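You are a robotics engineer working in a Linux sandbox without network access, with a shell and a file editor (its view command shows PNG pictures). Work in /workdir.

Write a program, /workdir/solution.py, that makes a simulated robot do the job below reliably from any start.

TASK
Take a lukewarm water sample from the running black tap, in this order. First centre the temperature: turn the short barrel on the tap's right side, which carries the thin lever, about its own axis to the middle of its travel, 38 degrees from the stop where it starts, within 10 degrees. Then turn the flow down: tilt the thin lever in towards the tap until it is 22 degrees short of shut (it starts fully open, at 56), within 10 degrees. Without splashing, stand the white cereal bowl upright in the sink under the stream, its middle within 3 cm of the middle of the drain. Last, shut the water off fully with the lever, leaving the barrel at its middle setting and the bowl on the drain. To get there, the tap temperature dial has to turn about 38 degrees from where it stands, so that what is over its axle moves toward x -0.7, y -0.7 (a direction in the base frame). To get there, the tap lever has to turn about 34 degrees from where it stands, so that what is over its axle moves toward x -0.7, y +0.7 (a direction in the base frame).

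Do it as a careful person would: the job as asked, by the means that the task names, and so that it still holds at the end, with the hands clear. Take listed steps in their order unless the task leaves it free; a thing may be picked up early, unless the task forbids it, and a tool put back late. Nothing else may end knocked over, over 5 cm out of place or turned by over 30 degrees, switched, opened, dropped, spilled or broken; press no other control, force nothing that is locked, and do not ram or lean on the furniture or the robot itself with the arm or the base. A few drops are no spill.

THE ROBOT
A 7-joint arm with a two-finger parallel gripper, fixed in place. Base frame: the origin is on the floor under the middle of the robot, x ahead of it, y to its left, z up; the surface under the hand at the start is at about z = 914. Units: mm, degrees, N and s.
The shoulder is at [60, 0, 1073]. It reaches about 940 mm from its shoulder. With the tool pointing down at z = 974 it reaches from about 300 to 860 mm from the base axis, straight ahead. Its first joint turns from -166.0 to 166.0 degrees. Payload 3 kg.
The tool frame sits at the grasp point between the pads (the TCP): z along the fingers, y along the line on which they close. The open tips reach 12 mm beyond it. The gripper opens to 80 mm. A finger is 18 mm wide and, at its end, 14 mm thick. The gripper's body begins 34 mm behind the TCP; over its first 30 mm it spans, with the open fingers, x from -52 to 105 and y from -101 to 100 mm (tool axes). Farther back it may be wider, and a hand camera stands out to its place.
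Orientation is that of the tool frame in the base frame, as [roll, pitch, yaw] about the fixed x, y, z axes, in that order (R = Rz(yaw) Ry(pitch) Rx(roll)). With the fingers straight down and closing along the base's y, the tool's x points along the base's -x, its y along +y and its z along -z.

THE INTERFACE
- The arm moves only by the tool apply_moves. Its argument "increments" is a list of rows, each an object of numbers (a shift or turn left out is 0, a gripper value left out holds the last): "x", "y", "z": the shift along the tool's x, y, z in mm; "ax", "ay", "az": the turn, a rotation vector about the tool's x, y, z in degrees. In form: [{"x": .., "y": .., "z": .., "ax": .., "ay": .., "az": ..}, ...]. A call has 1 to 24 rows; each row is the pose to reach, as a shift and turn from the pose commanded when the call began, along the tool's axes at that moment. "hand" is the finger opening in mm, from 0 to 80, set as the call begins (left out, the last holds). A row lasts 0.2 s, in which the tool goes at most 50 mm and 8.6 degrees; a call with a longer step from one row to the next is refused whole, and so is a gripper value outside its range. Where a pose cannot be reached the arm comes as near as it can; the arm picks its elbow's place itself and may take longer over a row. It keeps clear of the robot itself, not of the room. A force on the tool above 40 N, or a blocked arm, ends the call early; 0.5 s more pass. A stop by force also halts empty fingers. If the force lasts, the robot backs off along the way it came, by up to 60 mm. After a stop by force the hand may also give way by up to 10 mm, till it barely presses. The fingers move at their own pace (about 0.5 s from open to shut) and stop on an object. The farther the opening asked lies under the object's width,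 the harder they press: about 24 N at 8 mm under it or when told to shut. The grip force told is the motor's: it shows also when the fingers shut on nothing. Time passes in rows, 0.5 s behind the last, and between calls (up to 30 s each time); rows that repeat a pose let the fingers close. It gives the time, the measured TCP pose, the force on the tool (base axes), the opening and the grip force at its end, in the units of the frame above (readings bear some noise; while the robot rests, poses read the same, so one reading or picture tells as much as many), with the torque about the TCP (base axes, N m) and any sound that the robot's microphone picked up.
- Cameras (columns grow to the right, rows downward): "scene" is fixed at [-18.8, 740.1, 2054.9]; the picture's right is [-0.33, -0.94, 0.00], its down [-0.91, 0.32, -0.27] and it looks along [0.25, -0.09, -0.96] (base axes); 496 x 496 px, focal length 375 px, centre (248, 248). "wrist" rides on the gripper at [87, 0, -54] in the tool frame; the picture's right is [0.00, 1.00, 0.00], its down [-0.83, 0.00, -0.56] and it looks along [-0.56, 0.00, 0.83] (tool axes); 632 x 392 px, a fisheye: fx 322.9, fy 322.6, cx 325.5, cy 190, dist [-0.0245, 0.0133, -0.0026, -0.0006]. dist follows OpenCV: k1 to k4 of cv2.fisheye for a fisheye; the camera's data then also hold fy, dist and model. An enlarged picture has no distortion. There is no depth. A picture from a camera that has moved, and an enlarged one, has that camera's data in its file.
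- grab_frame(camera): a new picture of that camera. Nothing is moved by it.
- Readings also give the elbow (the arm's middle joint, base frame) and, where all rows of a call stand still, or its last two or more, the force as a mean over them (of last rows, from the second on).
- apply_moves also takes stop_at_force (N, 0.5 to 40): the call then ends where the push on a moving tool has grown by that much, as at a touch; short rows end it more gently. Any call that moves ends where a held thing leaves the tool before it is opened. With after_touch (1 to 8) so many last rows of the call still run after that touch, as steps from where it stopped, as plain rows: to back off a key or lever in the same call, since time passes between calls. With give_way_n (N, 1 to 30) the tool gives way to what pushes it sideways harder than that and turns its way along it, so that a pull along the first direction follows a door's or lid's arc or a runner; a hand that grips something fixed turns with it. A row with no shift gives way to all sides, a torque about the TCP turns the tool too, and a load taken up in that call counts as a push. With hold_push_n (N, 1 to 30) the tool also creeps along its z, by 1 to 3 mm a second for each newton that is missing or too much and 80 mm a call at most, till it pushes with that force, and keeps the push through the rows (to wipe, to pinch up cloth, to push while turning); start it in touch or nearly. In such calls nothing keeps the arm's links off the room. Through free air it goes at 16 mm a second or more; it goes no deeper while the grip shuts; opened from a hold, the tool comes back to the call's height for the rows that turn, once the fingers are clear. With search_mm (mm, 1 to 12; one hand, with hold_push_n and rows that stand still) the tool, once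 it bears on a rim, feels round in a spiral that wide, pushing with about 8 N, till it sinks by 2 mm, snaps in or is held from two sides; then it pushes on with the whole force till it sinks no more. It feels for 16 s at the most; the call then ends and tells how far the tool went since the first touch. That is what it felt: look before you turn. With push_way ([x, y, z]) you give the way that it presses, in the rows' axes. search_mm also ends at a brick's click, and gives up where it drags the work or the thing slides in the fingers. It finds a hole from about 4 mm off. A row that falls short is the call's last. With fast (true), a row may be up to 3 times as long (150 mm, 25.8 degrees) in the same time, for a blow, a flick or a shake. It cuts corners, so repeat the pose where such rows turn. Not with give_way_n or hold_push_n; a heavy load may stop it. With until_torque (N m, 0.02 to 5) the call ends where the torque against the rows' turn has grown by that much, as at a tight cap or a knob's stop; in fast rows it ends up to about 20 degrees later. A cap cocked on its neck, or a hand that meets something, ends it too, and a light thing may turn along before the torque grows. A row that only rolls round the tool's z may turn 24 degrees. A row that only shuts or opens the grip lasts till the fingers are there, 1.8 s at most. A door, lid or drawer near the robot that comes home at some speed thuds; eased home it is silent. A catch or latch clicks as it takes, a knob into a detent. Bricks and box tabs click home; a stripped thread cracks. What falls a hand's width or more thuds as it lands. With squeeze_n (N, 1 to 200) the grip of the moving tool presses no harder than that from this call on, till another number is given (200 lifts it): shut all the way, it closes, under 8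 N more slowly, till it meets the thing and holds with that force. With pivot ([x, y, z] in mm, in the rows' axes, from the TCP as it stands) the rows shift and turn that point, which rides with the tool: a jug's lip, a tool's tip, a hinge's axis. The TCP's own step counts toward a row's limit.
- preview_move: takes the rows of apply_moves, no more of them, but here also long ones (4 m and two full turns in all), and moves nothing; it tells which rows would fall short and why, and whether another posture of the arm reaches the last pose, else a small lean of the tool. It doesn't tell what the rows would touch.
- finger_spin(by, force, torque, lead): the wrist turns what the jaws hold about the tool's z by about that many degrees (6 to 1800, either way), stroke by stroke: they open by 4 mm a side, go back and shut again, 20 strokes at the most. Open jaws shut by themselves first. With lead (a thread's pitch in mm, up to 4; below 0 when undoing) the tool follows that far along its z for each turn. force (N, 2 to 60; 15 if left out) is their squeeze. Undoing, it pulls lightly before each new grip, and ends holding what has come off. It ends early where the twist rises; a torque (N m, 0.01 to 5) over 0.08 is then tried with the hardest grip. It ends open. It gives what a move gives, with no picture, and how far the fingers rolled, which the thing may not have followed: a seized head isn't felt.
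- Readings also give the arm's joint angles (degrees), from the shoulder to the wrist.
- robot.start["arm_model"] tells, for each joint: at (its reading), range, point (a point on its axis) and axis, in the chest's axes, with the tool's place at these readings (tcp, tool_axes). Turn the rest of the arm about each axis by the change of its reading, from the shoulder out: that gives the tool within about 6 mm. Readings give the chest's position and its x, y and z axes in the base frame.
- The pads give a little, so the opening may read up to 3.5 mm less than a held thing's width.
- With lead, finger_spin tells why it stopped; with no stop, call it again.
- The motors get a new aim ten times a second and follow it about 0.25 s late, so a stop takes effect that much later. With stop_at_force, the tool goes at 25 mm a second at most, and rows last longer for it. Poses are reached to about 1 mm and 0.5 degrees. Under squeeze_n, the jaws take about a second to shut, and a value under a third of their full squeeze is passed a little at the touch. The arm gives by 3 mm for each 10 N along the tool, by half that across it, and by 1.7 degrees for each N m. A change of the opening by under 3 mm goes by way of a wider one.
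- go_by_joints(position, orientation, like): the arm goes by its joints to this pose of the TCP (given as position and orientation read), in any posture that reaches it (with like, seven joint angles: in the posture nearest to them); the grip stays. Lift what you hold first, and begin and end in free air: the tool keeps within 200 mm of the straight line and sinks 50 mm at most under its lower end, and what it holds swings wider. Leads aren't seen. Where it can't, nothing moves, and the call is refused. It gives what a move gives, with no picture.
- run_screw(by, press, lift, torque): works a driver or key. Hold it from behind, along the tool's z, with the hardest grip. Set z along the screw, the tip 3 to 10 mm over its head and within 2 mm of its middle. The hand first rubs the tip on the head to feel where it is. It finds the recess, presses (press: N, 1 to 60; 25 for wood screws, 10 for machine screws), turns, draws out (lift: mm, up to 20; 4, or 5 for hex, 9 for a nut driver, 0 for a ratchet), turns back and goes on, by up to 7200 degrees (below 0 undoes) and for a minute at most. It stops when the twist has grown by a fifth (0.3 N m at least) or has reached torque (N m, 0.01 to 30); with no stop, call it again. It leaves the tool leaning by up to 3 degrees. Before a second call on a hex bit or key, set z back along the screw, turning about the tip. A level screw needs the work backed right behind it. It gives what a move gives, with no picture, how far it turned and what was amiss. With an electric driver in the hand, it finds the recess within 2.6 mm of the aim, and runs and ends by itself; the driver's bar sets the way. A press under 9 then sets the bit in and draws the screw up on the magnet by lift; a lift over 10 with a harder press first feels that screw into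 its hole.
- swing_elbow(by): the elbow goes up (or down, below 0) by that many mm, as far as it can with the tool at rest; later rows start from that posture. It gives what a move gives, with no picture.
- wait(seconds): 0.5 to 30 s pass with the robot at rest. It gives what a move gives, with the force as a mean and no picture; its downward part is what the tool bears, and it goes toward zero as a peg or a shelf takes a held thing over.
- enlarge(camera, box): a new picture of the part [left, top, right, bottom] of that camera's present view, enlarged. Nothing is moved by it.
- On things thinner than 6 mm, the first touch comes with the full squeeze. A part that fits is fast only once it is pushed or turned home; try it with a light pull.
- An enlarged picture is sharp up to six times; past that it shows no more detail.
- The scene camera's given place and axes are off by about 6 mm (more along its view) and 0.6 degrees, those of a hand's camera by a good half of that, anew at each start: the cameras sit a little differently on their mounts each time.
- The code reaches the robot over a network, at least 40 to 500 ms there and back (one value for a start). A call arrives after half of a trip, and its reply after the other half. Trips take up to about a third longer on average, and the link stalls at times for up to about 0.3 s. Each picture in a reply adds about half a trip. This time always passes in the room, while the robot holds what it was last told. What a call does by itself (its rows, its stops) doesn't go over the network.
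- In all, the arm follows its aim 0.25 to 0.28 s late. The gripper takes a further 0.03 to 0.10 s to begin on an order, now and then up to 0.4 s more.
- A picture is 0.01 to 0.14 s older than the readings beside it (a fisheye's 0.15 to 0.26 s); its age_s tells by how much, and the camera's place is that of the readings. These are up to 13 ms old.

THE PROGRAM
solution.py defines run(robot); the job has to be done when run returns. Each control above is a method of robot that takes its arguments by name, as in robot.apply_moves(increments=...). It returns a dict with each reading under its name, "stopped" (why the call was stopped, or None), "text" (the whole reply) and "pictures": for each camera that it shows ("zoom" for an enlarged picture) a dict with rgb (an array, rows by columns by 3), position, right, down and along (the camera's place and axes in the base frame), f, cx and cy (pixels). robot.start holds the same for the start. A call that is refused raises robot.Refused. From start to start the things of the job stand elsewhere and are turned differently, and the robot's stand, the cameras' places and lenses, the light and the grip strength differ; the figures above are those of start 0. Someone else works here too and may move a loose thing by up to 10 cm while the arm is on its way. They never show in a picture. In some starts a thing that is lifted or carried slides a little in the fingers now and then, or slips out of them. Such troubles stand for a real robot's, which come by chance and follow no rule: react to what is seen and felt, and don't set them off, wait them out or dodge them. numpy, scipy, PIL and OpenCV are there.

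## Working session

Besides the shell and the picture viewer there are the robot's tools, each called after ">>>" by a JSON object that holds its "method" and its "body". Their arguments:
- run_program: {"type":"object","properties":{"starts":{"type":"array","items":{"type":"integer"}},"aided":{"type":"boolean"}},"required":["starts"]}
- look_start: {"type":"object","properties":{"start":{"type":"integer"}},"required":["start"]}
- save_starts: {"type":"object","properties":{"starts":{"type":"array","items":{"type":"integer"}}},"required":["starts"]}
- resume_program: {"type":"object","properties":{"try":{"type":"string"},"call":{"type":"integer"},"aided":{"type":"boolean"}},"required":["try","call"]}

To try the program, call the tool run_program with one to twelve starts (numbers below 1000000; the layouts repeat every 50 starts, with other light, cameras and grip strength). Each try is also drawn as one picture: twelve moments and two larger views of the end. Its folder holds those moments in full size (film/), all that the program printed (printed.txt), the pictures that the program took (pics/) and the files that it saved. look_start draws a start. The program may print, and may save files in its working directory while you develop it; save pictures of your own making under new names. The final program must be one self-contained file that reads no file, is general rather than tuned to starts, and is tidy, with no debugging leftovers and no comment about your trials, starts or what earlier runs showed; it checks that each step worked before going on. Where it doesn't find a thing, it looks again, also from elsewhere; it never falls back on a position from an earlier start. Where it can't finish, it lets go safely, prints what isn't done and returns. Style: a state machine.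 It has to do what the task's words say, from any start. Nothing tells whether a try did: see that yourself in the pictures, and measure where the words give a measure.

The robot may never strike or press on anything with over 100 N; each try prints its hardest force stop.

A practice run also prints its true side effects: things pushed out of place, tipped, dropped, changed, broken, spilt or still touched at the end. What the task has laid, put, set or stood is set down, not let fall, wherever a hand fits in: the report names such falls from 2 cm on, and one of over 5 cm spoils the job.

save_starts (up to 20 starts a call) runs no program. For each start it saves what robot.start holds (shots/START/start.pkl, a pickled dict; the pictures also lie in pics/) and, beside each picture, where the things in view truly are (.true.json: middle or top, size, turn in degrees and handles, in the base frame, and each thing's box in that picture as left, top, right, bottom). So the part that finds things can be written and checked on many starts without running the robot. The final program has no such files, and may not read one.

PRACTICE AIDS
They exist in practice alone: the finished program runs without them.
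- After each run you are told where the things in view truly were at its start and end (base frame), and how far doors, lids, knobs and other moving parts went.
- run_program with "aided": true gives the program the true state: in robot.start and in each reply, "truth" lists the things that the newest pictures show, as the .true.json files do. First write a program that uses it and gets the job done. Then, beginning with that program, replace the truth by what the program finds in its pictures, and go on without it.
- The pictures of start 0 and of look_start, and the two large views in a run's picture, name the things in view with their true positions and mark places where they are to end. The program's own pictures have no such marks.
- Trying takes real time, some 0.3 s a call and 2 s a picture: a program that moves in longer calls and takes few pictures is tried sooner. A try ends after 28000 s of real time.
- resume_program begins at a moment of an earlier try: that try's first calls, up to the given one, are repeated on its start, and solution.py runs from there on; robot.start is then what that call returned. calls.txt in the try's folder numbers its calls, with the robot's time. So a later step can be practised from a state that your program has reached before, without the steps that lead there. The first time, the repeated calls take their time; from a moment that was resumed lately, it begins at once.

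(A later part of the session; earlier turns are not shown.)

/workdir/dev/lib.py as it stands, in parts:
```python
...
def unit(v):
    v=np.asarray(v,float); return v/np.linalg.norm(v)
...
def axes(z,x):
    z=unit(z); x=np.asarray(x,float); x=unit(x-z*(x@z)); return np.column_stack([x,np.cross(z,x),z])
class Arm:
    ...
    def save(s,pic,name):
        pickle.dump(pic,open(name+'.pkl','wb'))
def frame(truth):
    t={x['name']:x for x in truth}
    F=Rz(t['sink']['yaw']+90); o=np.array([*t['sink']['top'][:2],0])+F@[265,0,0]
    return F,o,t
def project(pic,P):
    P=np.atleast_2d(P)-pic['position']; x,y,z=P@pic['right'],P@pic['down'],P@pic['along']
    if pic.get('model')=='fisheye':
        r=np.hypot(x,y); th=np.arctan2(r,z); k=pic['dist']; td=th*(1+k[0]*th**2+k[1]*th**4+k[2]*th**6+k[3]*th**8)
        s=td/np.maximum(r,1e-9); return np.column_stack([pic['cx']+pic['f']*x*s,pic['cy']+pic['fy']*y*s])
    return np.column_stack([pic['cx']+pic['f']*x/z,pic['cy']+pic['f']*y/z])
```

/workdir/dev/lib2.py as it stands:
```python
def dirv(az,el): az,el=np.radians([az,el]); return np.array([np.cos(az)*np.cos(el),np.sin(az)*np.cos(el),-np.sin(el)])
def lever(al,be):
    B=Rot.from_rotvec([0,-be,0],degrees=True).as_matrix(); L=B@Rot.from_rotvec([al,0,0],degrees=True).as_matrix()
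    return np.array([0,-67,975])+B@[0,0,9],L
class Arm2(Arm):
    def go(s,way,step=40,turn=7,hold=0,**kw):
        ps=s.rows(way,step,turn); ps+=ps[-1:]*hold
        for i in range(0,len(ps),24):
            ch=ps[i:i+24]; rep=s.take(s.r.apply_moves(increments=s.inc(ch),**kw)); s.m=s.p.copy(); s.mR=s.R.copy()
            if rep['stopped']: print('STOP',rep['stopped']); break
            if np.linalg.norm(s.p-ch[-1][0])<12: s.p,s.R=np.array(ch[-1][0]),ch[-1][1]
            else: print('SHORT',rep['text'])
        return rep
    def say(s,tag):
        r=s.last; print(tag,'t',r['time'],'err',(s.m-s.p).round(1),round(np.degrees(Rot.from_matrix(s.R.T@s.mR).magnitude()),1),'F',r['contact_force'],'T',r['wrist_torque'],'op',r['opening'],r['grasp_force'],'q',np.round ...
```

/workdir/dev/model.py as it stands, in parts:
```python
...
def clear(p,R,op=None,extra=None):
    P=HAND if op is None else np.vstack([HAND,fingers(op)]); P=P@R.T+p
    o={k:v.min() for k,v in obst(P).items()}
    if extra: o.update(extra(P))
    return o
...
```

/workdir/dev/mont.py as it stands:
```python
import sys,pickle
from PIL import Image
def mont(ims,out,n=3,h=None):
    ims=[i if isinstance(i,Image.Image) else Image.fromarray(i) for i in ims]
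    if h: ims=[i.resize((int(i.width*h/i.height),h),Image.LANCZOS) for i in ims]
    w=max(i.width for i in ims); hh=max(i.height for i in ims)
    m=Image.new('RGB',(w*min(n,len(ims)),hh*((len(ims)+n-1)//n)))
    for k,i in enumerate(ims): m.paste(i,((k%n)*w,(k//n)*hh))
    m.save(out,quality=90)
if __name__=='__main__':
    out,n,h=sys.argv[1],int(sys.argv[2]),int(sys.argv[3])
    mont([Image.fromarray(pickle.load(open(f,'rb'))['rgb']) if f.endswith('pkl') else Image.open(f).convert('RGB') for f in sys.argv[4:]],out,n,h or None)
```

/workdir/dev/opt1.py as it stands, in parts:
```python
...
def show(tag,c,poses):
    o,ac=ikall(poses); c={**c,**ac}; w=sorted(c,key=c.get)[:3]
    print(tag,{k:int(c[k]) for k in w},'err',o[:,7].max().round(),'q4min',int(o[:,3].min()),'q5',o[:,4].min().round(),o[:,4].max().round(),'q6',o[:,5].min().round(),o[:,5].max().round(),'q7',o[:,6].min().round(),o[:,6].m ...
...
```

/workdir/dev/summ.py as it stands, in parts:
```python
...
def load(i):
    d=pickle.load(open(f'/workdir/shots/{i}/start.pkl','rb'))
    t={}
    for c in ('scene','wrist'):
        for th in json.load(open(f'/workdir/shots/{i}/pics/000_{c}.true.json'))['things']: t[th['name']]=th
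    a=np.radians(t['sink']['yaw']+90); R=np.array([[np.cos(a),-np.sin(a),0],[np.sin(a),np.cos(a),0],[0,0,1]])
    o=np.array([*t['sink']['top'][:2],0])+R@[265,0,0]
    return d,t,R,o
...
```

View /workdir/dev/a.jpg

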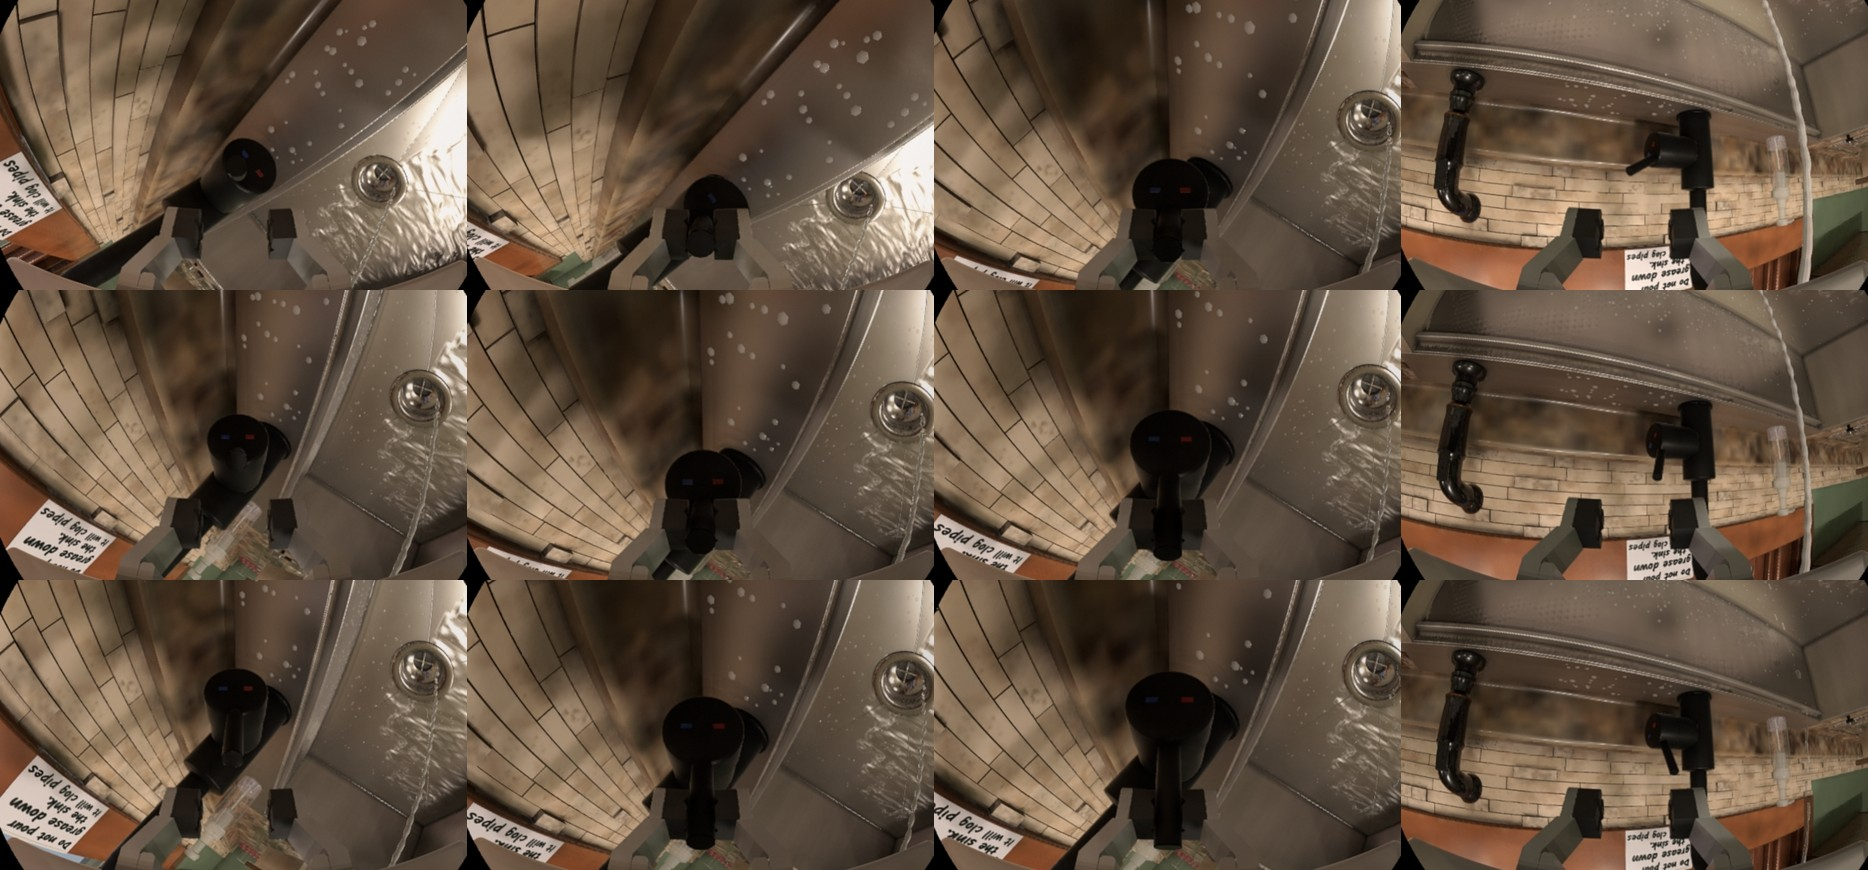

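```bash
cd /workdir/dev; cat > opt3.py <<'E'
from opt1 import *
def rimgrip(c,g,tilt=24,lean=0,depth=20,side=1):
    e=np.array([np.cos(np.radians(g)),np.sin(np.radians(g)),0]); up=np.array([0,0,1.]); t=np.radians(tilt)
    z=-(up*np.cos(t)+e*np.sin(t)); x=np.cross(up,e)*side; R=axes(z,x)
    R=R@Rot.from_rotvec([0,-lean,0],degrees=True).as_matrix()
    return np.array(c,float)+e*67+up*(68-depth),R
if __name__=='__main__':
  for lean in (0,15,30):
    for g in range(120,241,20):
        p,R=rimgrip((-165,8,695),g,24,lean); c=clear(p,R,5); c.pop('shelf')
        show((lean,g),c,[(p,R)])
E
python3 opt3.py 2>/dev/null; cd ..; python3 - <<'E'
import sys; sys.path.insert(0,'dev')
from fit0 import *
d,t,F,o=load(4)
def loc(pic): return dict(pic,position=F.T@(pic['position']-o),right=F.T@pic['right'],down=F.T@pic['down'],along=F.T@pic['along'])
out=[]
for n in ('0a','0d','1c','1d'):
    pic=loc(pickle.load(open(f'runs/006_start4/w{n}.pkl','rb'))); im=cv2.resize(pic['rgb'],None,fx=2,fy=2,interpolation=cv2.INTER_CUBIC)
    for z in range(695,1130,25):
        for xy,col in (((-176,-31),(255,0,0)),((-165,0),(0,255,0))):
            q=project(pic,[*xy,z])[0]; cv2.circle(im,tuple((q*2).round().astype(int)),2,col,-1)
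    out.append(im[:,850:])
mont(out,'dev/a.jpg',4)
E
```

```text
(0, 120) {'stream': 10, 'arm_counter': 16, 'counter': 30} err 110.0 q4min 32 q5 -23.0 -5.0 q6 48.0 77.0 q7 21.0 35.0
(0, 140) {'arm_counter': -23, 'stream': 6, 'counter': 30} err 64.0 q4min 16 q5 -27.0 -5.0 q6 31.0 71.0 q7 4.0 19.0
(0, 160) {'arm_counter': -26, 'stream': 4, 'counter': 30} err 16.0 q4min 13 q5 -25.0 -9.0 q6 15.0 69.0 q7 -10.0 5.0
(0, 180) {'stream': 2, 'arm_counter': 7, 'counter': 30} err 0.0 q4min 58 q5 -23.0 -8.0 q6 1.0 40.0 q7 -46.0 -10.0
(0, 200) {'stream': -3, 'arm_counter': 5, 'counter': 30} err 0.0 q4min 74 q5 -18.0 -0.0 q6 -5.0 24.0 q7 -82.0 -32.0
(0, 220) {'stream': -5, 'arm_counter': 19, 'counter': 30} err 0.0 q4min 80 q5 -7.0 3.0 q6 -3.0 14.0 q7 -115.0 -64.0
(0, 240) {'stream': -2, 'counter': 30, 'arm_counter': 41} err 0.0 q4min 81 q5 3.0 18.0 q6 4.0 15.0 q7 -154.0 -101.0
(15, 120) {'arm_counter': -33, 'stream': 5, 'counter': 28} err 68.0 q4min 12 q5 -31.0 -3.0 q6 25.0 69.0 q7 24.0 39.0
(15, 140) {'arm_counter': -29, 'stream': 0, 'counter': 28} err 21.0 q4min 16 q5 -27.0 -12.0 q6 6.0 61.0 q7 5.0 27.0
(15, 160) {'arm_counter': -6, 'stream': -4, 'counter': 28} err 0.0 q4min 56 q5 -23.0 1.0 q6 -7.0 33.0 q7 -37.0 11.0
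(15, 180) {'stream': -5, 'arm_counter': -2, 'counter': 28} err 0.0 q4min 72 q5 -14.0 -0.0 q6 -11.0 16.0 q7 -67.0 -16.0
(15, 200) {'stream': -4, 'arm_counter': 10, 'counter': 28} err 0.0 q4min 80 q5 -1.0 7.0 q6 -5.0 8.0 q7 -103.0 -54.0
(15, 220) {'stream': -3, 'counter': 28, 'arm_counter': 38} err 0.0 q4min 82 q5 9.0 31.0 q6 2.0 15.0 q7 -150.0 -93.0
(15, 240) {'stream': -4, 'counter': 28, 'arm_counter': 62} err 0.0 q4min 75 q5 23.0 34.0 q6 17.0 31.0 q7 -169.0 -129.0
(30, 120) {'arm_counter': -37, 'stream': 3, 'counter': 24} err 35.0 q4min 17 q5 -38.0 -11.0 q6 -1.0 57.0 q7 26.0 53.0
(30, 140) {'arm_counter': -28, 'stream': -3, 'counter': 24} err 0.0 q4min 47 q5 -32.0 12.0 q6 -18.0 31.0 q7 -26.0 39.0
(30, 160) {'arm_counter': -28, 'stream': -4, 'counter': 24} err 0.0 q4min 69 q5 -16.0 6.0 q6 -23.0 7.0 q7 -46.0 10.0
(30, 180) {'arm_counter': -9, 'stream': -4, 'counter': 24} err 0.0 q4min 78 q5 -14.0 1.0 q6 -16.0 -3.0 q7 -77.0 -36.0
(30, 200) {'stream': -2, 'arm_counter': 23, 'counter': 24} err 0.0 q4min 82 q5 -5.0 52.0 q6 -9.0 9.0 q7 -156.0 -74.0
(30, 220) {'stream': -4, 'counter': 24, 'arm_counter': 56} err 0.0 q4min 78 q5 30.0 48.0 q6 9.0 34.0 q7 -165.0 -126.0
(30, 240) {'stream': -3, 'counter': 24, 'arm_counter': 50} err 0.0 q4min 64 q5 34.0 42.0 q6 33.0 52.0 q7 -170.0 -143.0
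```

View /workdir/dev/a.jpg

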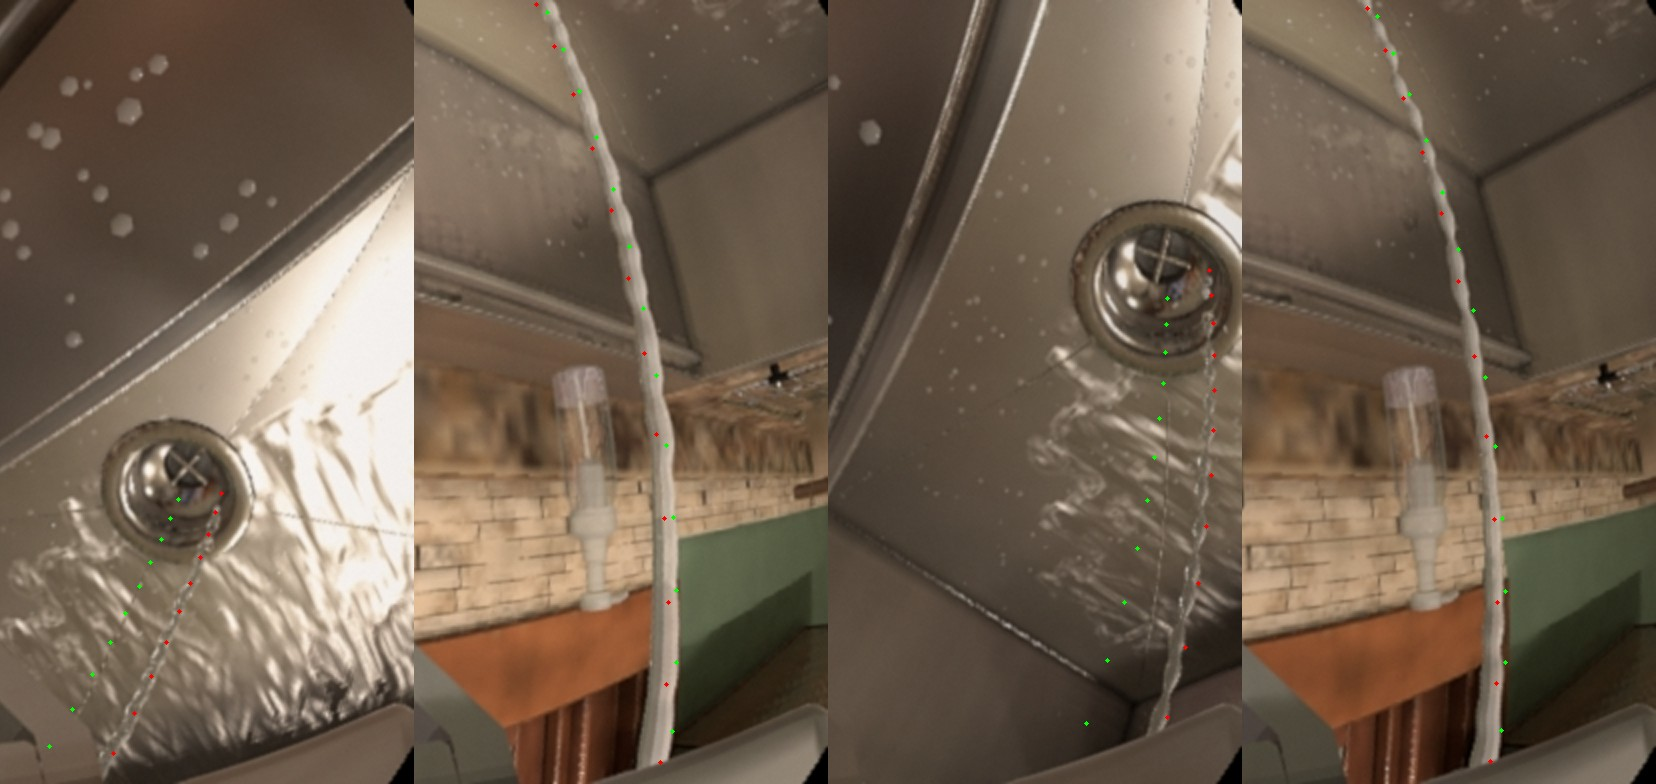

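```bash
cd /workdir; cat >> dev/lib2.py <<'E'
def rimgrip(c,g,tilt=24,lean=0,depth=20,side=1,rad=67):
    e=np.array([np.cos(np.radians(g)),np.sin(np.radians(g)),0]); up=np.array([0,0,1.]); t=np.radians(tilt)
    z=-(up*np.cos(t)+e*np.sin(t)); x=np.cross(up,e)*side; R=axes(z,x)
    R=R@Rot.from_rotvec([0,-lean,0],degrees=True).as_matrix()
    return np.array(c,float)+e*rad+up*(68-depth),R
E
cat > dev/e5.py <<'E'
def run(robot):
    a=Arm2(robot); F,o,t=frame(robot.start['truth'])
    W=lambda p,R:(o+F@np.array(p,float),F@R)
    def look(tag,cam='wrist'):
        r=robot.grab_frame(camera=cam); pic=r['pictures'][cam]; pic['p']=a.m; pic['R']=a.mR; a.save(pic,'w'+tag); t={x['name']:x for x in r['truth']}
        if 'cereal bowl' in t: b=t['cereal bowl']; print('   ',tag,(F.T@(np.array(b['centre'])-o)).round(),b['tilt'],b['foot_top_z'],{k:v for k,v in b.items() if k not in ('name','centre','size','yaw','tilt','foot_top_z','box')}); return F.T@(np.array(b['centre'])-o)
    d=dirv(30,48)
    def grip(al,be,back=0):
        A,L=lever(al,be); l=L[:,2]
        y=unit(np.cross(lever(56,be)[1][:,2],d)); R=np.column_stack([np.cross(y,d),y,d])
        if R[1,0]>0: R=R*[-1,-1,1]
        return W(A+49*l-back*d,R)
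    HUB=W((-300,-260,1150),axes(dirv(25,60),(0,0,-1)))
    a.go([HUB,grip(56,0,120),grip(56,0,45)],hand=30); a.go([grip(56,0)],step=15); a.go([grip(56,0)],hand=0,squeeze_n=15,hold=4)
    a.go([grip(56,b) for b in np.linspace(3,38,12)]+[grip(x,38) for x in np.linspace(53,18,12)]); a.go([grip(18,38)],hand=30,hold=2); a.go([grip(18,38,120),HUB])
    c=F.T@(np.array(t['cereal bowl']['centre'])-o); c[2]=914; g=140
    G=lambda c,g,back=0:(lambda p,R:W(p-back*R[:,2],R))(*rimgrip(c,g))
    a.go([G(c+[0,0,150],g)]); a.say('over'); c=look('0'); c[2]=914
    a.go([G(c,g,50)]); a.go([G(c,g)],step=15,hold=1); a.say('at'); look('1')
    a.go([G(c,g)],hand=0,squeeze_n=200,hold=4); a.say('shut'); look('2')
    a.go([G(c+[0,0,40],g)],step=10,hold=3); a.say('lift'); look('3')
    a.go([G((-300,-250,960),180)],step=25,hold=3); a.say('mid'); look('4')
    a.go([G((-265,-100,850),180),G((-265,12,810),180)],step=25,hold=3); a.say('low'); look('5')
    a.go([G((-165,12,725),180)],step=25,hold=3); a.say('under'); look('6'); look('6s','scene')
    a.go([G((-165,12,680),180)],step=5,stop_at_force=3); a.say('down'); print(a.last['text'],F.T@(a.p-o)); look('7')
    a.go([(a.p,a.R)],hand=30,hold=3); a.say('open'); look('8')
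    a.go([(a.p-a.R[:,2]*60,a.R),G((-230,12,900),180)]); a.say('up'); look('9')
    for k in range(2): robot.wait(seconds=30)
    look('a'); look('as','scene')
E
cat dev/lib.py dev/lib2.py dev/e5.py > solution.py
```

```text
(no output)
```

>>> {"method": "run_program", "body": {"starts": [4], "aided": true}}

```text
start 4: the program ran to its end; ended at 108 s after 32 calls; force stops 0; side effects: none; picture: runs/007_start4/film.png
truly, at the start (base frame, mm): tap temperature dial middle [948.0, -120.0, 975.0], turned to 0.0 degrees (shut 0.0, open 75.0); tap lever middle [926.0, -141.0, 1003.0], turned to 56.0 degrees (shut 0.0, open 56.0); cereal bowl middle [342.0, -218.0, 948.0], turned 53.0 degrees; sink top [806.0, 113.0, 695.0], turned -135.0 degrees; flip lid middle [636.0, -352.0, 1085.0], turned to 112.0 degrees (shut 0.0, open 125.0); sprayer trigger middle [751.0, -283.0, 1032.0], slid to -0.0 (shut 0.0, open 5.0); dish soap bottle middle [624.0, -340.0, 992.0], turned -135.0 degrees; side sprayer middle [782.0, -303.0, 999.0], turned -135.0 degrees; arrow card middle [564.0, -476.0, 1402.0], turned 135.0 degrees; vase middle [648.0, -454.0, 1442.0], turned -139.0 degrees
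truly, at the end (base frame, mm): tap temperature dial middle [948.0, -120.0, 975.0], turned to 37.8 degrees (shut 0.0, open 75.0); tap lever middle [919.0, -114.0, 1007.0], turned to 24.5 degrees (shut 0.0, open 56.0); cereal bowl middle [888.0, 51.0, 722.0], turned 102.0 degrees; sink top [806.0, 113.0, 695.0], turned -135.0 degrees; foam soap bottle middle [1159.0, 82.0, 992.0], turned -135.0 degrees; soap pump middle [1162.0, 85.0, 1092.0], slid to -0.0 (shut 0.0, open 14.0); hand-written notice middle [1031.0, -142.0, 1157.0], turned -135.0 degrees; side sprayer middle [782.0, -303.0, 999.0], turned -135.0 degrees
truly, parts that move: tap temperature dial turns from 0 (shut) to 75 (open) degrees: 0 at the start, 0 to 37.8 on the way, 37.8 at the end; tap lever turns from 0 (shut) to 56 (open) degrees: 56 at the start, 24.5 to 56 on the way, 24.5 at the end; flip lid turns from 0 (shut) to 125 (open) degrees: 112 at the start, 112 to 112 on the way, 112 at the end; sprayer trigger slides from 0 (shut) to 5 (open) mm: -0 at the start, -0 to -0 on the way, -0 at the end; soap pump slides from 0 (shut) to 14 (open) mm: -0 at the start, -0 to -0 on the way, -0 at the end; sash window slides from 0 (shut) to 380 (open) mm: -0 at the start, -0 to -0 on the way, -0 at the end
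   0 [-359. -562.  948.] 0 [914.0, 982.0] {}
at t 25.3 err [0.7 1.1 0.1] 0.1 F [0.4, 0.2, -0.5] T [0.01, 0.02, 0.0] op 30.1 0.1 q [-14, -38, -10, 173, -44, 41, 6] []
    1 [-359. -562.  948.] 0 [914.0, 982.0] {}
shut t 27.2 err [ 0.7  1.2 -0.5] 0.2 F [-0.7, -0.1, 0.5] T [0.18, 0.01, -0.03] op 12.0 29.0 q [-14, -38, -10, 173, -44, 41, 6] []
    2 [-358. -563.  948.] 0 [914.0, 982.0] {}
lift t 29.4 err [-0.3 -0.  -1.2] 0.4 F [0.3, -0.4, -3.3] T [0.25, 0.0, 0.01] op 12.0 29.0 q [-12, -44, -10, 171, -39, 49, 0] []
    3 [-357. -564.  987.] 0 [953.0, 1021.0] {}
mid t 32.9 err [-1.1  0.7  1. ] 0.2 F [-0.1, 0.6, -3.2] T [0.19, 0.18, 0.02] op 12.3 29.4 q [6, -9, -3, 144, -34, 34, -15] []
    4 [-300. -250.  992.] 3 [954.0, 1031.0] {}
low t 36.9 err [-1.8 -0.6 -1.7] 0.2 F [0.1, -0.6, -3.5] T [0.15, 0.2, 0.0] op 12.1 28.9 q [14, 42, 2, 92, -36, 40, -2] []
    5 [-265.   11.  837.] 7 [793.0, 882.0] {}
under t 39.4 err [-1.3  0.   0.3] 0.3 F [-0.1, 0.4, -3.5] T [0.16, 0.2, 0.02] op 12.1 28.2 q [8, 61, 1, 72, -34, 38, -11] []
    6 [-165.   12.  754.] 8 [710.0, 799.0] {}
    6s [-165.   13.  754.] 8 [710.0, 799.0] {}
STOP stopped in row 9: the force on the tool changed by as much as was asked; the commanded pose now lies on the row's line, as far along as the tool got
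down t 42.1 err [0. 0. 0.] 0.0 F [-0.7, -0.1, -4.5] T [0.18, 0.19, 0.02] op 10.7 28.7 q [9, 66, 0, 68, -34, 37, -10] []
time: 42.1
position: [837.1, 97.8, 738.4]
orientation: [-156.0, -0.1, -135.0]
contact_force: [-0.7, -0.1, -4.5]
wrist_torque: [0.18, 0.19, 0.02]
opening: 10.7
grasp_force: 28.7
joint angles: [9.1, 65.5, 0.3, 68.4, -34.3, 36.6, -9.6]
elbow: [377.5, 51.5, 1127.0]
joints allow a turn about the tool's z of: [160.0, -210.0]
chest position: [0.0, 0.0, 1073.0]
chest axes: [[1.0, -0.0001, -0.0001], [0.0001, 1.0, 0.0], [0.0001, 0.0, 1.0]]
stopped in row 9: the force on the tool changed by as much as was asked; the commanded pose now lies on the row's line, as far along as the tool got [-232.26095603   11.24299782  738.4       ]
    7 [-162.   16.  731.] 11 [680.0, 781.0] {}
open t 43.8 err [0.6 0.2 1. ] 0.2 F [0.2, -0.2, 0.7] T [-0.02, 0.0, 0.0] op 29.6 0.1 q [9, 65, 0, 68, -34, 36, -10] []
    8 [-163.   14.  722.] 23 [649.0, 794.0] {}
up t 46.0 err [-0.2 -0.   1.6] 0.2 F [0.3, 0.6, 0.1] T [0.03, 0.05, -0.01] op 29.6 0.1 q [12, 37, 4, 87, -32, 47, -11] []
    9 [-163.   14.  722.] 23 [649.0, 794.0] {}
    a [-163.   14.  722.] 23 [649.0, 794.0] {}
    as [-163.   14.  722.] 23 [649.0, 794.0] {}
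```

```bash
cd /workdir; R=$(ls -d runs/* | tail -1); head -8 $R/printed.txt;  python3 dev/mont.py dev/a.jpg 4 290 $R/w{0,1,2,3,5,6,7,8,9,a,6s,as}.pkl
```

```text
over t 22.3 err [-0.2 -1.5 -0.9] 0.3 F [-0.1, 0.0, -0.6] T [0.03, -0.02, -0.05] op 30.1 0.0 q [-8, -53, -8, 160, -32, 68, -8] []
    0 [-359. -562.  948.] 0 [914.0, 982.0] {}
at t 25.3 err [0.7 1.1 0.1] 0.1 F [0.4, 0.2, -0.5] T [0.01, 0.02, 0.0] op 30.1 0.1 q [-14, -38, -10, 173, -44, 41, 6] []
    1 [-359. -562.  948.] 0 [914.0, 982.0] {}
shut t 27.2 err [ 0.7  1.2 -0.5] 0.2 F [-0.7, -0.1, 0.5] T [0.18, 0.01, -0.03] op 12.0 29.0 q [-14, -38, -10, 173, -44, 41, 6] []
    2 [-358. -563.  948.] 0 [914.0, 982.0] {}
lift t 29.4 err [-0.3 -0.  -1.2] 0.4 F [0.3, -0.4, -3.3] T [0.25, 0.0, 0.01] op 12.0 29.0 q [-12, -44, -10, 171, -39, 49, 0] []
    3 [-357. -564.  987.] 0 [953.0, 1021.0] {}
```

View /workdir/dev/a.jpg

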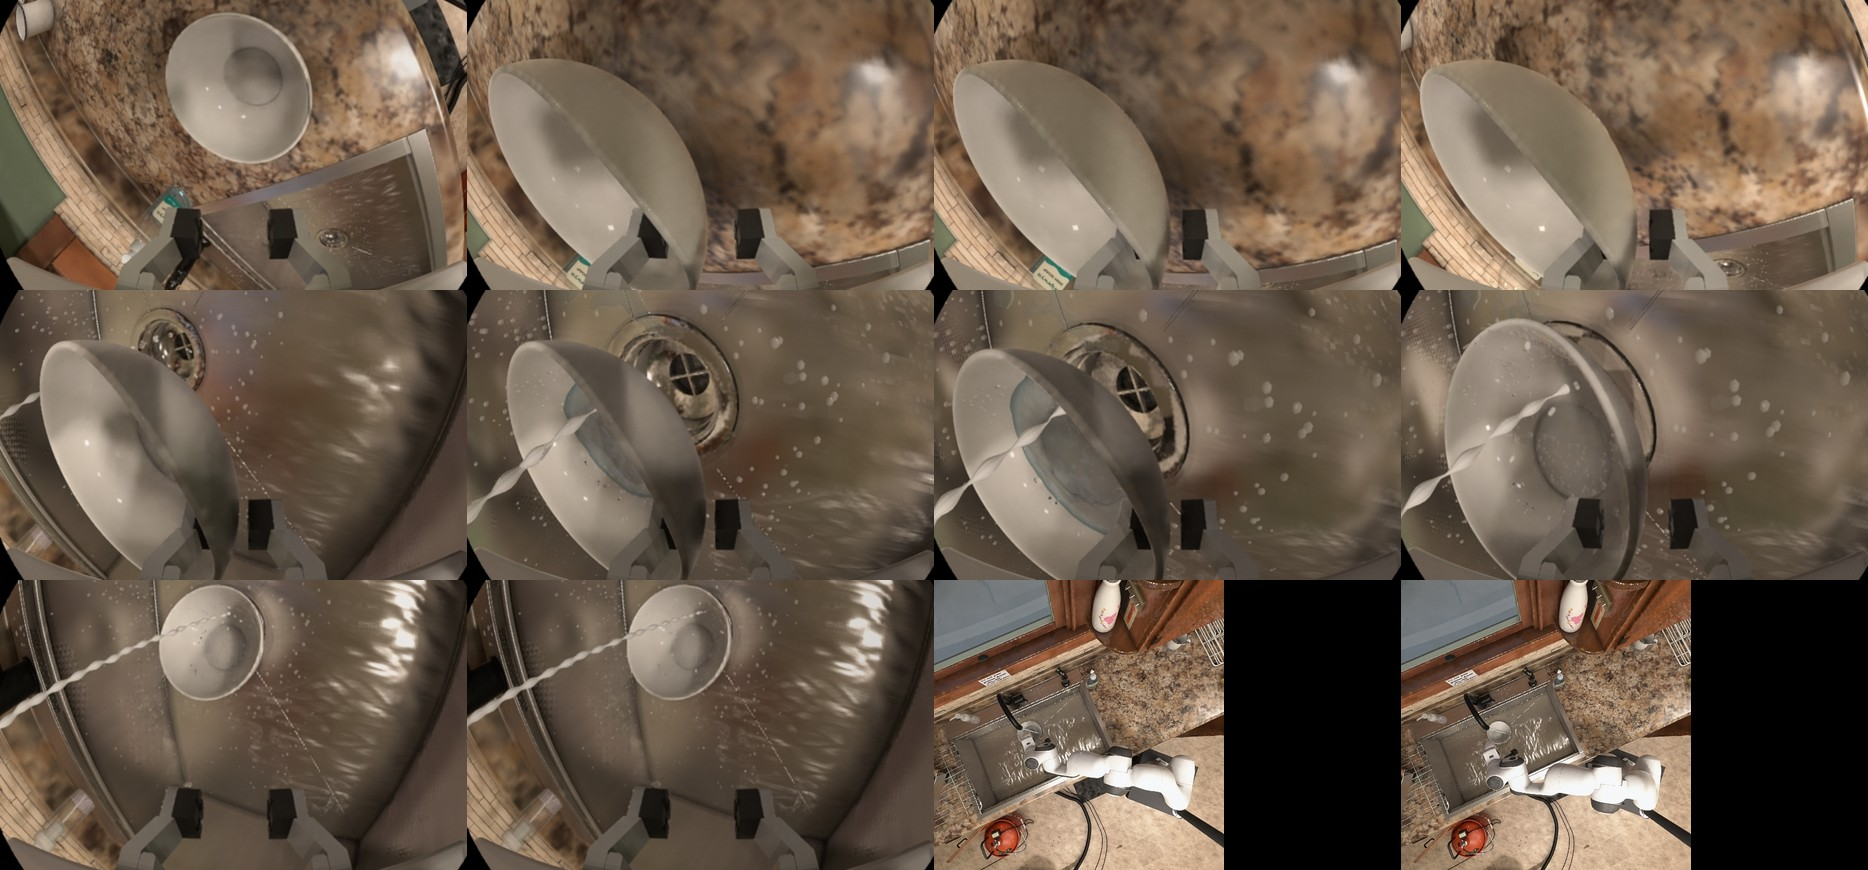

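```bash
cd /workdir; cat > dev/e6.py <<'E'
def run(robot):
    a=Arm2(robot); F,o,t=frame(robot.start['truth'])
    W=lambda p,R:(o+F@np.array(p,float),F@R)
    R=axes(dirv(20,78),(-1,0,0))
    a.go([W((-300,-200,1100),R),W((-260,-60,900),R),W((-165,0,760),R)],hand=0)
    for ang in (0,45,90,180,225,270):
        out=[]
        for r in ((0,) if ang==0 else ())+(22,28,34,40,46,55)+((80,) if ang in(90,180,270) else ()):
            c=np.array([-165+r*np.cos(np.radians(ang)),r*np.sin(np.radians(ang))])
            a.go([W((*c,722),R)]); a.go([W((*c,665),R)],step=4,stop_at_force=3); p=F.T@(a.m-o); out.append((r,round(float(p[2]-12),1),(F.T@a.last['contact_force']).round().astype(int).tolist()))
            a.go([W((*c,722),R)])
        print(ang,out)
E
cat dev/lib.py dev/lib2.py dev/e6.py | sed "s/print('STOP',rep\['stopped'\]); //" > solution.py
```

```text
(no output)
```

>>> {"method": "run_program", "body": {"starts": [3], "aided": true}}

```text
start 3: the program ran to its end; ended at 170 s after 121 calls; force stops 0; side effects: none; picture: runs/008_start3/film.png
truly, at the start (base frame, mm): tap temperature dial middle [805.0, 435.0, 975.0], turned to 0.0 degrees (shut 0.0, open 75.0); tap lever middle [805.0, 405.0, 1003.0], turned to 56.0 degrees (shut 0.0, open 56.0); cereal bowl middle [538.0, -136.0, 948.0], turned -7.0 degrees; sink top [540.0, 500.0, 695.0], turned -90.0 degrees; sprayer trigger middle [781.0, 181.0, 1032.0], slid to -0.0 (shut 0.0, open 5.0); flip lid middle [686.0, -32.0, 1085.0], turned to 112.0 degrees (shut 0.0, open 125.0); side sprayer middle [817.0, 189.0, 999.0], turned -90.0 degrees; dish soap bottle middle [670.0, -32.0, 992.0], turned -90.0 degrees
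truly, at the end (base frame, mm): tap temperature dial middle [805.0, 435.0, 975.0], turned to 0.0 degrees (shut 0.0, open 75.0); tap lever middle [805.0, 405.0, 1003.0], turned to 56.0 degrees (shut 0.0, open 56.0); cereal bowl middle [538.0, -136.0, 948.0], turned -7.0 degrees; sink top [540.0, 500.0, 695.0], turned -90.0 degrees; side sprayer middle [817.0, 189.0, 999.0], turned -90.0 degrees; foam soap bottle middle [812.0, 727.0, 992.0], turned -90.0 degrees
truly, parts that move: tap temperature dial turns from 0 (shut) to 75 (open) degrees: 0 at the start, 0 to 0 on the way, 0 at the end; tap lever turns from 0 (shut) to 56 (open) degrees: 56 at the start, 56 to 56 on the way, 56 at the end; sprayer trigger slides from 0 (shut) to 5 (open) mm: -0 at the start, -0 to -0 on the way, -0 at the end; flip lid turns from 0 (shut) to 125 (open) degrees: 112 at the start, 112 to 112 on the way, 112 at the end; soap pump slides from 0 (shut) to 14 (open) mm: -0 at the start, -0 to -0 on the way, -0 at the end
0 [(0, 658.1, [0, 0, 0]), (22, 658.0, [-1, -1, 1]), (28, 680.5, [-1, 0, 1]), (34, 695.0, [-1, -1, 2]), (40, 695.7, [-1, -1, 1]), (46, 697.4, [0, 0, 0]), (55, 697.8, [-1, -1, 1])]
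45 [(22, 658.5, [0, 0, 2]), (28, 682.9, [0, 0, 0]), (34, 695.9, [-1, 1, 1]), (40, 696.3, [-1, -1, 0]), (46, 696.3, [0, 0, 0]), (55, 697.1, [0, -2, 0])]
90 [(22, 684.0, [0, 0, 1]), (28, 696.1, [-1, -1, 1]), (34, 696.6, [-1, 0, 1]), (40, 697.0, [0, 0, 1]), (46, 697.2, [-1, -1, 1]), (55, 697.6, [0, -1, 1]), (80, 697.9, [2, 0, 0])]
180 [(22, 661.1, [2, 0, 2]), (28, 684.1, [0, 0, 1]), (34, 697.7, [0, 0, 0]), (40, 697.6, [-1, -1, 1]), (46, 697.9, [-1, 0, 1]), (55, 697.8, [0, 0, 2]), (80, 697.7, [0, 0, 0])]
225 [(22, 665.9, [2, 3, 0]), (28, 685.7, [0, 0, 0]), (34, 685.4, [0, -1, 0]), (40, 684.6, [-1, -1, 1]), (46, 697.7, [-1, -1, 0]), (55, 697.8, [0, 1, 0])]
270 [(22, 669.9, [1, 1, 2]), (28, 685.8, [0, 0, 2]), (34, 697.9, [0, -1, 0]), (40, 697.8, [-1, 0, 1]), (46, 697.7, [-1, 0, 0]), (55, 697.8, [-1, 0, 0]), (80, 697.7, [-1, -1, 0])]
```

```bash
cd /workdir; cat > dev/e7.py <<'E'
def run(robot):
    a=Arm2(robot); F,o,t=frame(robot.start['truth'])
    W=lambda p,R:(o+F@np.array(p,float),F@R)
    def look(tag):
        r=robot.grab_frame(camera='wrist'); pic=r['pictures']['wrist']; pic['p']=a.m; pic['R']=a.mR; t={x['name']:x for x in r['truth']}
        b=t['cereal bowl']; pic['true']=b; a.save(pic,'w'+tag); return F.T@(np.array(b['centre'])-o),b['tilt']
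    c=F.T@(np.array(t['cereal bowl']['centre'])-o); c[2]=914; g=140
    for k,(tilt,depth,rad) in enumerate(((16,12,70),(24,20,67),(32,26,63),(22,27,64))):
        G=lambda c,back=0:(lambda p,R:W(p-back*R[:,2],R))(*rimgrip(c,g,tilt,0,depth,1,rad))
        if k==0: a.go([G(c+[0,0,150])],hand=30)
        a.go([G(c,55)]); c,_=look(f'{k}a'); c[2]=914; a.go([G(c)],step=20)
        a.go([G(c)],hand=0,hold=3); op=a.last['opening']
        a.go([G(c+[0,0,18])],step=10); c1,t1=look(f'{k}b'); robot.wait(seconds=8); c2,t2=look(f'{k}c')
        print((tilt,depth),'op',op,a.last['opening'],a.last['grasp_force'],'shift',(c1-c-[0,0,52]).round(),t1,'later',(c2-c-[0,0,52]).round(),t2)
        a.go([G(c+[0,0,3])],step=10); a.go([G(c+[0,0,3])],hand=30,hold=1)
E
cat dev/lib.py dev/lib2.py dev/e7.py > solution.py
```

```text
(no output)
```

>>> {"method": "run_program", "body": {"starts": [3,6,8], "aided": true}}

```text
start 3: the program ran to its end; ended at 74 s after 41 calls; force stops 0; side effects: none; picture: runs/009_start3/film.png
truly, at the start (base frame, mm): tap temperature dial middle [805.0, 435.0, 975.0], turned to 0.0 degrees (shut 0.0, open 75.0); tap lever middle [805.0, 405.0, 1003.0], turned to 56.0 degrees (shut 0.0, open 56.0); cereal bowl middle [538.0, -136.0, 948.0], turned -7.0 degrees; sink top [540.0, 500.0, 695.0], turned -90.0 degrees; sprayer trigger middle [781.0, 181.0, 1032.0], slid to -0.0 (shut 0.0, open 5.0); flip lid middle [686.0, -32.0, 1085.0], turned to 112.0 degrees (shut 0.0, open 125.0); side sprayer middle [817.0, 189.0, 999.0], turned -90.0 degrees; dish soap bottle middle [670.0, -32.0, 992.0], turned -90.0 degrees
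truly, at the end (base frame, mm): tap temperature dial middle [805.0, 435.0, 975.0], turned to 0.0 degrees (shut 0.0, open 75.0); tap lever middle [805.0, 405.0, 1003.0], turned to 56.0 degrees (shut 0.0, open 56.0); cereal bowl middle [700.0, -185.0, 948.0], turned -9.0 degrees; sink top [540.0, 500.0, 695.0], turned -90.0 degrees; dish soap bottle middle [675.0, -31.0, 992.0], turned -77.0 degrees; flip lid middle [691.0, -28.0, 1085.0], turned to 112.0 degrees (shut 0.0, open 125.0); side sprayer middle [817.0, 189.0, 999.0], turned -90.0 degrees; enamel mug middle [750.0, -500.0, 954.0], turned -130.0 degrees
truly, parts that move: tap temperature dial turns from 0 (shut) to 75 (open) degrees: 0 at the start, 0 to 0 on the way, 0 at the end; tap lever turns from 0 (shut) to 56 (open) degrees: 56 at the start, 56 to 56 on the way, 56 at the end; sprayer trigger slides from 0 (shut) to 5 (open) mm: -0 at the start, -0 to -0 on the way, -0 at the end; flip lid turns from 0 (shut) to 125 (open) degrees: 112 at the start, 112 to 112 on the way, 112 at the end
(16, 12) op 0.0 0.0 30.6 shift [ 28.  -5. -18.] 0 later [ 28.  -5. -18.] 0
(24, 20) op 0.2 0.2 30.4 shift [ 44. -36. -18.] 0 later [ 44. -36. -18.] 0
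(32, 26) op 0.2 0.2 30.4 shift [ 48. -40. -18.] 0 later [ 48. -40. -18.] 0
(22, 27) op 0.0 0.0 31.0 shift [ 33. -25. -18.] 0 later [ 33. -25. -18.] 0

start 6: the program ran to its end; ended at 74 s after 41 calls; force stops 0; side effects: none; picture: runs/009_start6/film.png
truly, at the start (base frame, mm): tap temperature dial middle [402.0, 807.0, 975.0], turned to 0.0 degrees (shut 0.0, open 75.0); tap lever middle [424.0, 785.0, 1003.0], turned to 56.0 degrees (shut 0.0, open 56.0); cereal bowl middle [625.0, 207.0, 948.0], turned 45.0 degrees; sink top [169.0, 665.0, 695.0], turned -45.0 degrees; sprayer trigger middle [565.0, 610.0, 1032.0], slid to -0.0 (shut 0.0, open 5.0); side sprayer middle [586.0, 641.0, 999.0], turned -45.0 degrees; flip lid middle [755.0, 374.0, 1085.0], turned to 112.0 degrees (shut 0.0, open 125.0); dish soap bottle middle [744.0, 362.0, 992.0], turned -45.0 degrees
truly, at the end (base frame, mm): tap temperature dial middle [402.0, 807.0, 975.0], turned to 0.0 degrees (shut 0.0, open 75.0); tap lever middle [424.0, 785.0, 1003.0], turned to 56.0 degrees (shut 0.0, open 56.0); cereal bowl middle [657.0, 217.0, 948.0], turned 55.0 degrees; sink top [169.0, 665.0, 695.0], turned -45.0 degrees; dish soap bottle middle [744.0, 362.0, 992.0], turned -45.0 degrees; flip lid middle [755.0, 374.0, 1085.0], turned to 112.0 degrees (shut 0.0, open 125.0); sprayer trigger middle [565.0, 610.0, 1032.0], slid to -0.0 (shut 0.0, open 5.0); side sprayer middle [586.0, 641.0, 999.0], turned -45.0 degrees
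truly, parts that move: tap temperature dial turns from 0 (shut) to 75 (open) degrees: 0 at the start, 0 to 0 on the way, 0 at the end; tap lever turns from 0 (shut) to 56 (open) degrees: 56 at the start, 56 to 56 on the way, 56 at the end; sprayer trigger slides from 0 (shut) to 5 (open) mm: -0 at the start, -0 to -0 on the way, -0 at the end; flip lid turns from 0 (shut) to 125 (open) degrees: 112 at the start, 112 to 112 on the way, 112 at the end
(16, 12) op 11.5 11.6 22.7 shift [ 1. -1. -2.] 2 later [ 1.  0. -2.] 2
(24, 20) op 12.3 12.3 23.2 shift [ 3. -1.  2.] 0 later [ 3. -1.  2.] 0
(32, 26) op 6.8 6.8 22.7 shift [ 1. -1.  1.] 1 later [ 1. -1.  1.] 1
(22, 27) op 0.0 0.0 17.7 shift [ 41. -25. -18.] 0 later [ 41. -25. -18.] 0

start 8: the program ran to its end; ended at 72 s after 41 calls; force stops 0; side effects: bowl is still touched; picture: runs/009_start8/film.png
truly, at the start (base frame, mm): tap temperature dial middle [755.0, 535.0, 975.0], turned to 0.0 degrees (shut 0.0, open 75.0); tap lever middle [755.0, 505.0, 1003.0], turned to 56.0 degrees (shut 0.0, open 56.0); cereal bowl middle [552.0, 42.0, 948.0], turned -96.0 degrees; sink top [490.0, 600.0, 695.0], turned -90.0 degrees; sprayer trigger middle [731.0, 281.0, 1032.0], slid to -0.0 (shut 0.0, open 5.0); side sprayer middle [768.0, 289.0, 999.0], turned -90.0 degrees
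truly, at the end (base frame, mm): tap temperature dial middle [755.0, 535.0, 975.0], turned to 0.0 degrees (shut 0.0, open 75.0); tap lever middle [755.0, 505.0, 1003.0], turned to 56.0 degrees (shut 0.0, open 56.0); cereal bowl middle [546.0, 52.0, 949.0], turned -91.0 degrees; sink top [490.0, 600.0, 695.0], turned -90.0 degrees; dish soap bottle middle [721.0, 68.0, 992.0], turned -90.0 degrees; flip lid middle [737.0, 68.0, 1085.0], turned to 112.0 degrees (shut 0.0, open 125.0); sprayer trigger middle [731.0, 281.0, 1032.0], slid to -0.0 (shut 0.0, open 5.0); side sprayer middle [768.0, 289.0, 999.0], turned -90.0 degrees
truly, parts that move: tap temperature dial turns from 0 (shut) to 75 (open) degrees: 0 at the start, 0 to 0 on the way, 0 at the end; tap lever turns from 0 (shut) to 56 (open) degrees: 56 at the start, 56 to 56 on the way, 56 at the end; sprayer trigger slides from 0 (shut) to 5 (open) mm: -0 at the start, -0 to -0 on the way, -0 at the end; flip lid turns from 0 (shut) to 125 (open) degrees: 112 at the start, 112 to 112 on the way, 112 at the end
(16, 12) op 11.2 11.3 37.0 shift [ 2.  0. -1.] 2 later [ 2.  0. -1.] 1
(24, 20) op 11.8 11.7 37.2 shift [2. 0. 2.] 1 later [3. 0. 2.] 1
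(32, 26) op 6.2 6.2 36.8 shift [2. 1. 1.] 0 later [2. 1. 1.] 0
(22, 27) op 5.4 4.8 36.7 shift [-1.  2. -5.] 7 later [-1.  2. -5.] 7
```

```bash
cd /workdir; R=runs/009_start3; python3 dev/mont.py dev/a.jpg 4 290 $R/w{0a,0b,1a,1b}.pkl runs/009_start6/w{2a,2b,3a,3b}.pkl; python3 - <<'E'
import sys; sys.path.insert(0,'dev')
from lib import *; from summ import load
for s in (3,6):
  d,t,F,o=load(s)
  for n in ('0a','0b','1a','1b','2a','2b','3a','3b'):
    p=pickle.load(open(f'runs/009_start{s}/w{n}.pkl','rb')); print(s,n,(F.T@(p['p']-o)).round(),(F.T@(p['true']['centre']-o)).round())
E
```

```text
3 0a [-332. -581. 1023.] [-264. -574.  948.]
3 0b [-318. -530.  988.] [-236. -579.  948.]
3 1a [-333. -517. 1012.] [-230. -584.  948.]
3 1b [-282. -541.  980.] [-186. -620.  948.]
3 2a [-300. -525. 1003.] [-186. -620.  948.]
3 2b [-235. -580.  974.] [-138. -660.  948.]
3 3a [-250. -566. 1006.] [-138. -660.  948.]
3 3b [-187. -619.  973.] [-105. -685.  948.]
6 0a [-332. -590. 1022.] [-266. -646.  948.]
6 0b [-320. -601.  987.] [-266. -647.  964.]
6 1a [-335. -588. 1013.] [-266. -646.  948.]
6 1b [-317. -603.  982.] [-264. -648.  968.]
6 2a [-337. -586. 1003.] [-264. -648.  948.]
6 2b [-313. -608.  974.] [-264. -649.  967.]
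6 3a [-327. -595. 1007.] [-278. -636.  948.]
6 3b [-326. -596.  973.] [-237. -662.  948.]
```

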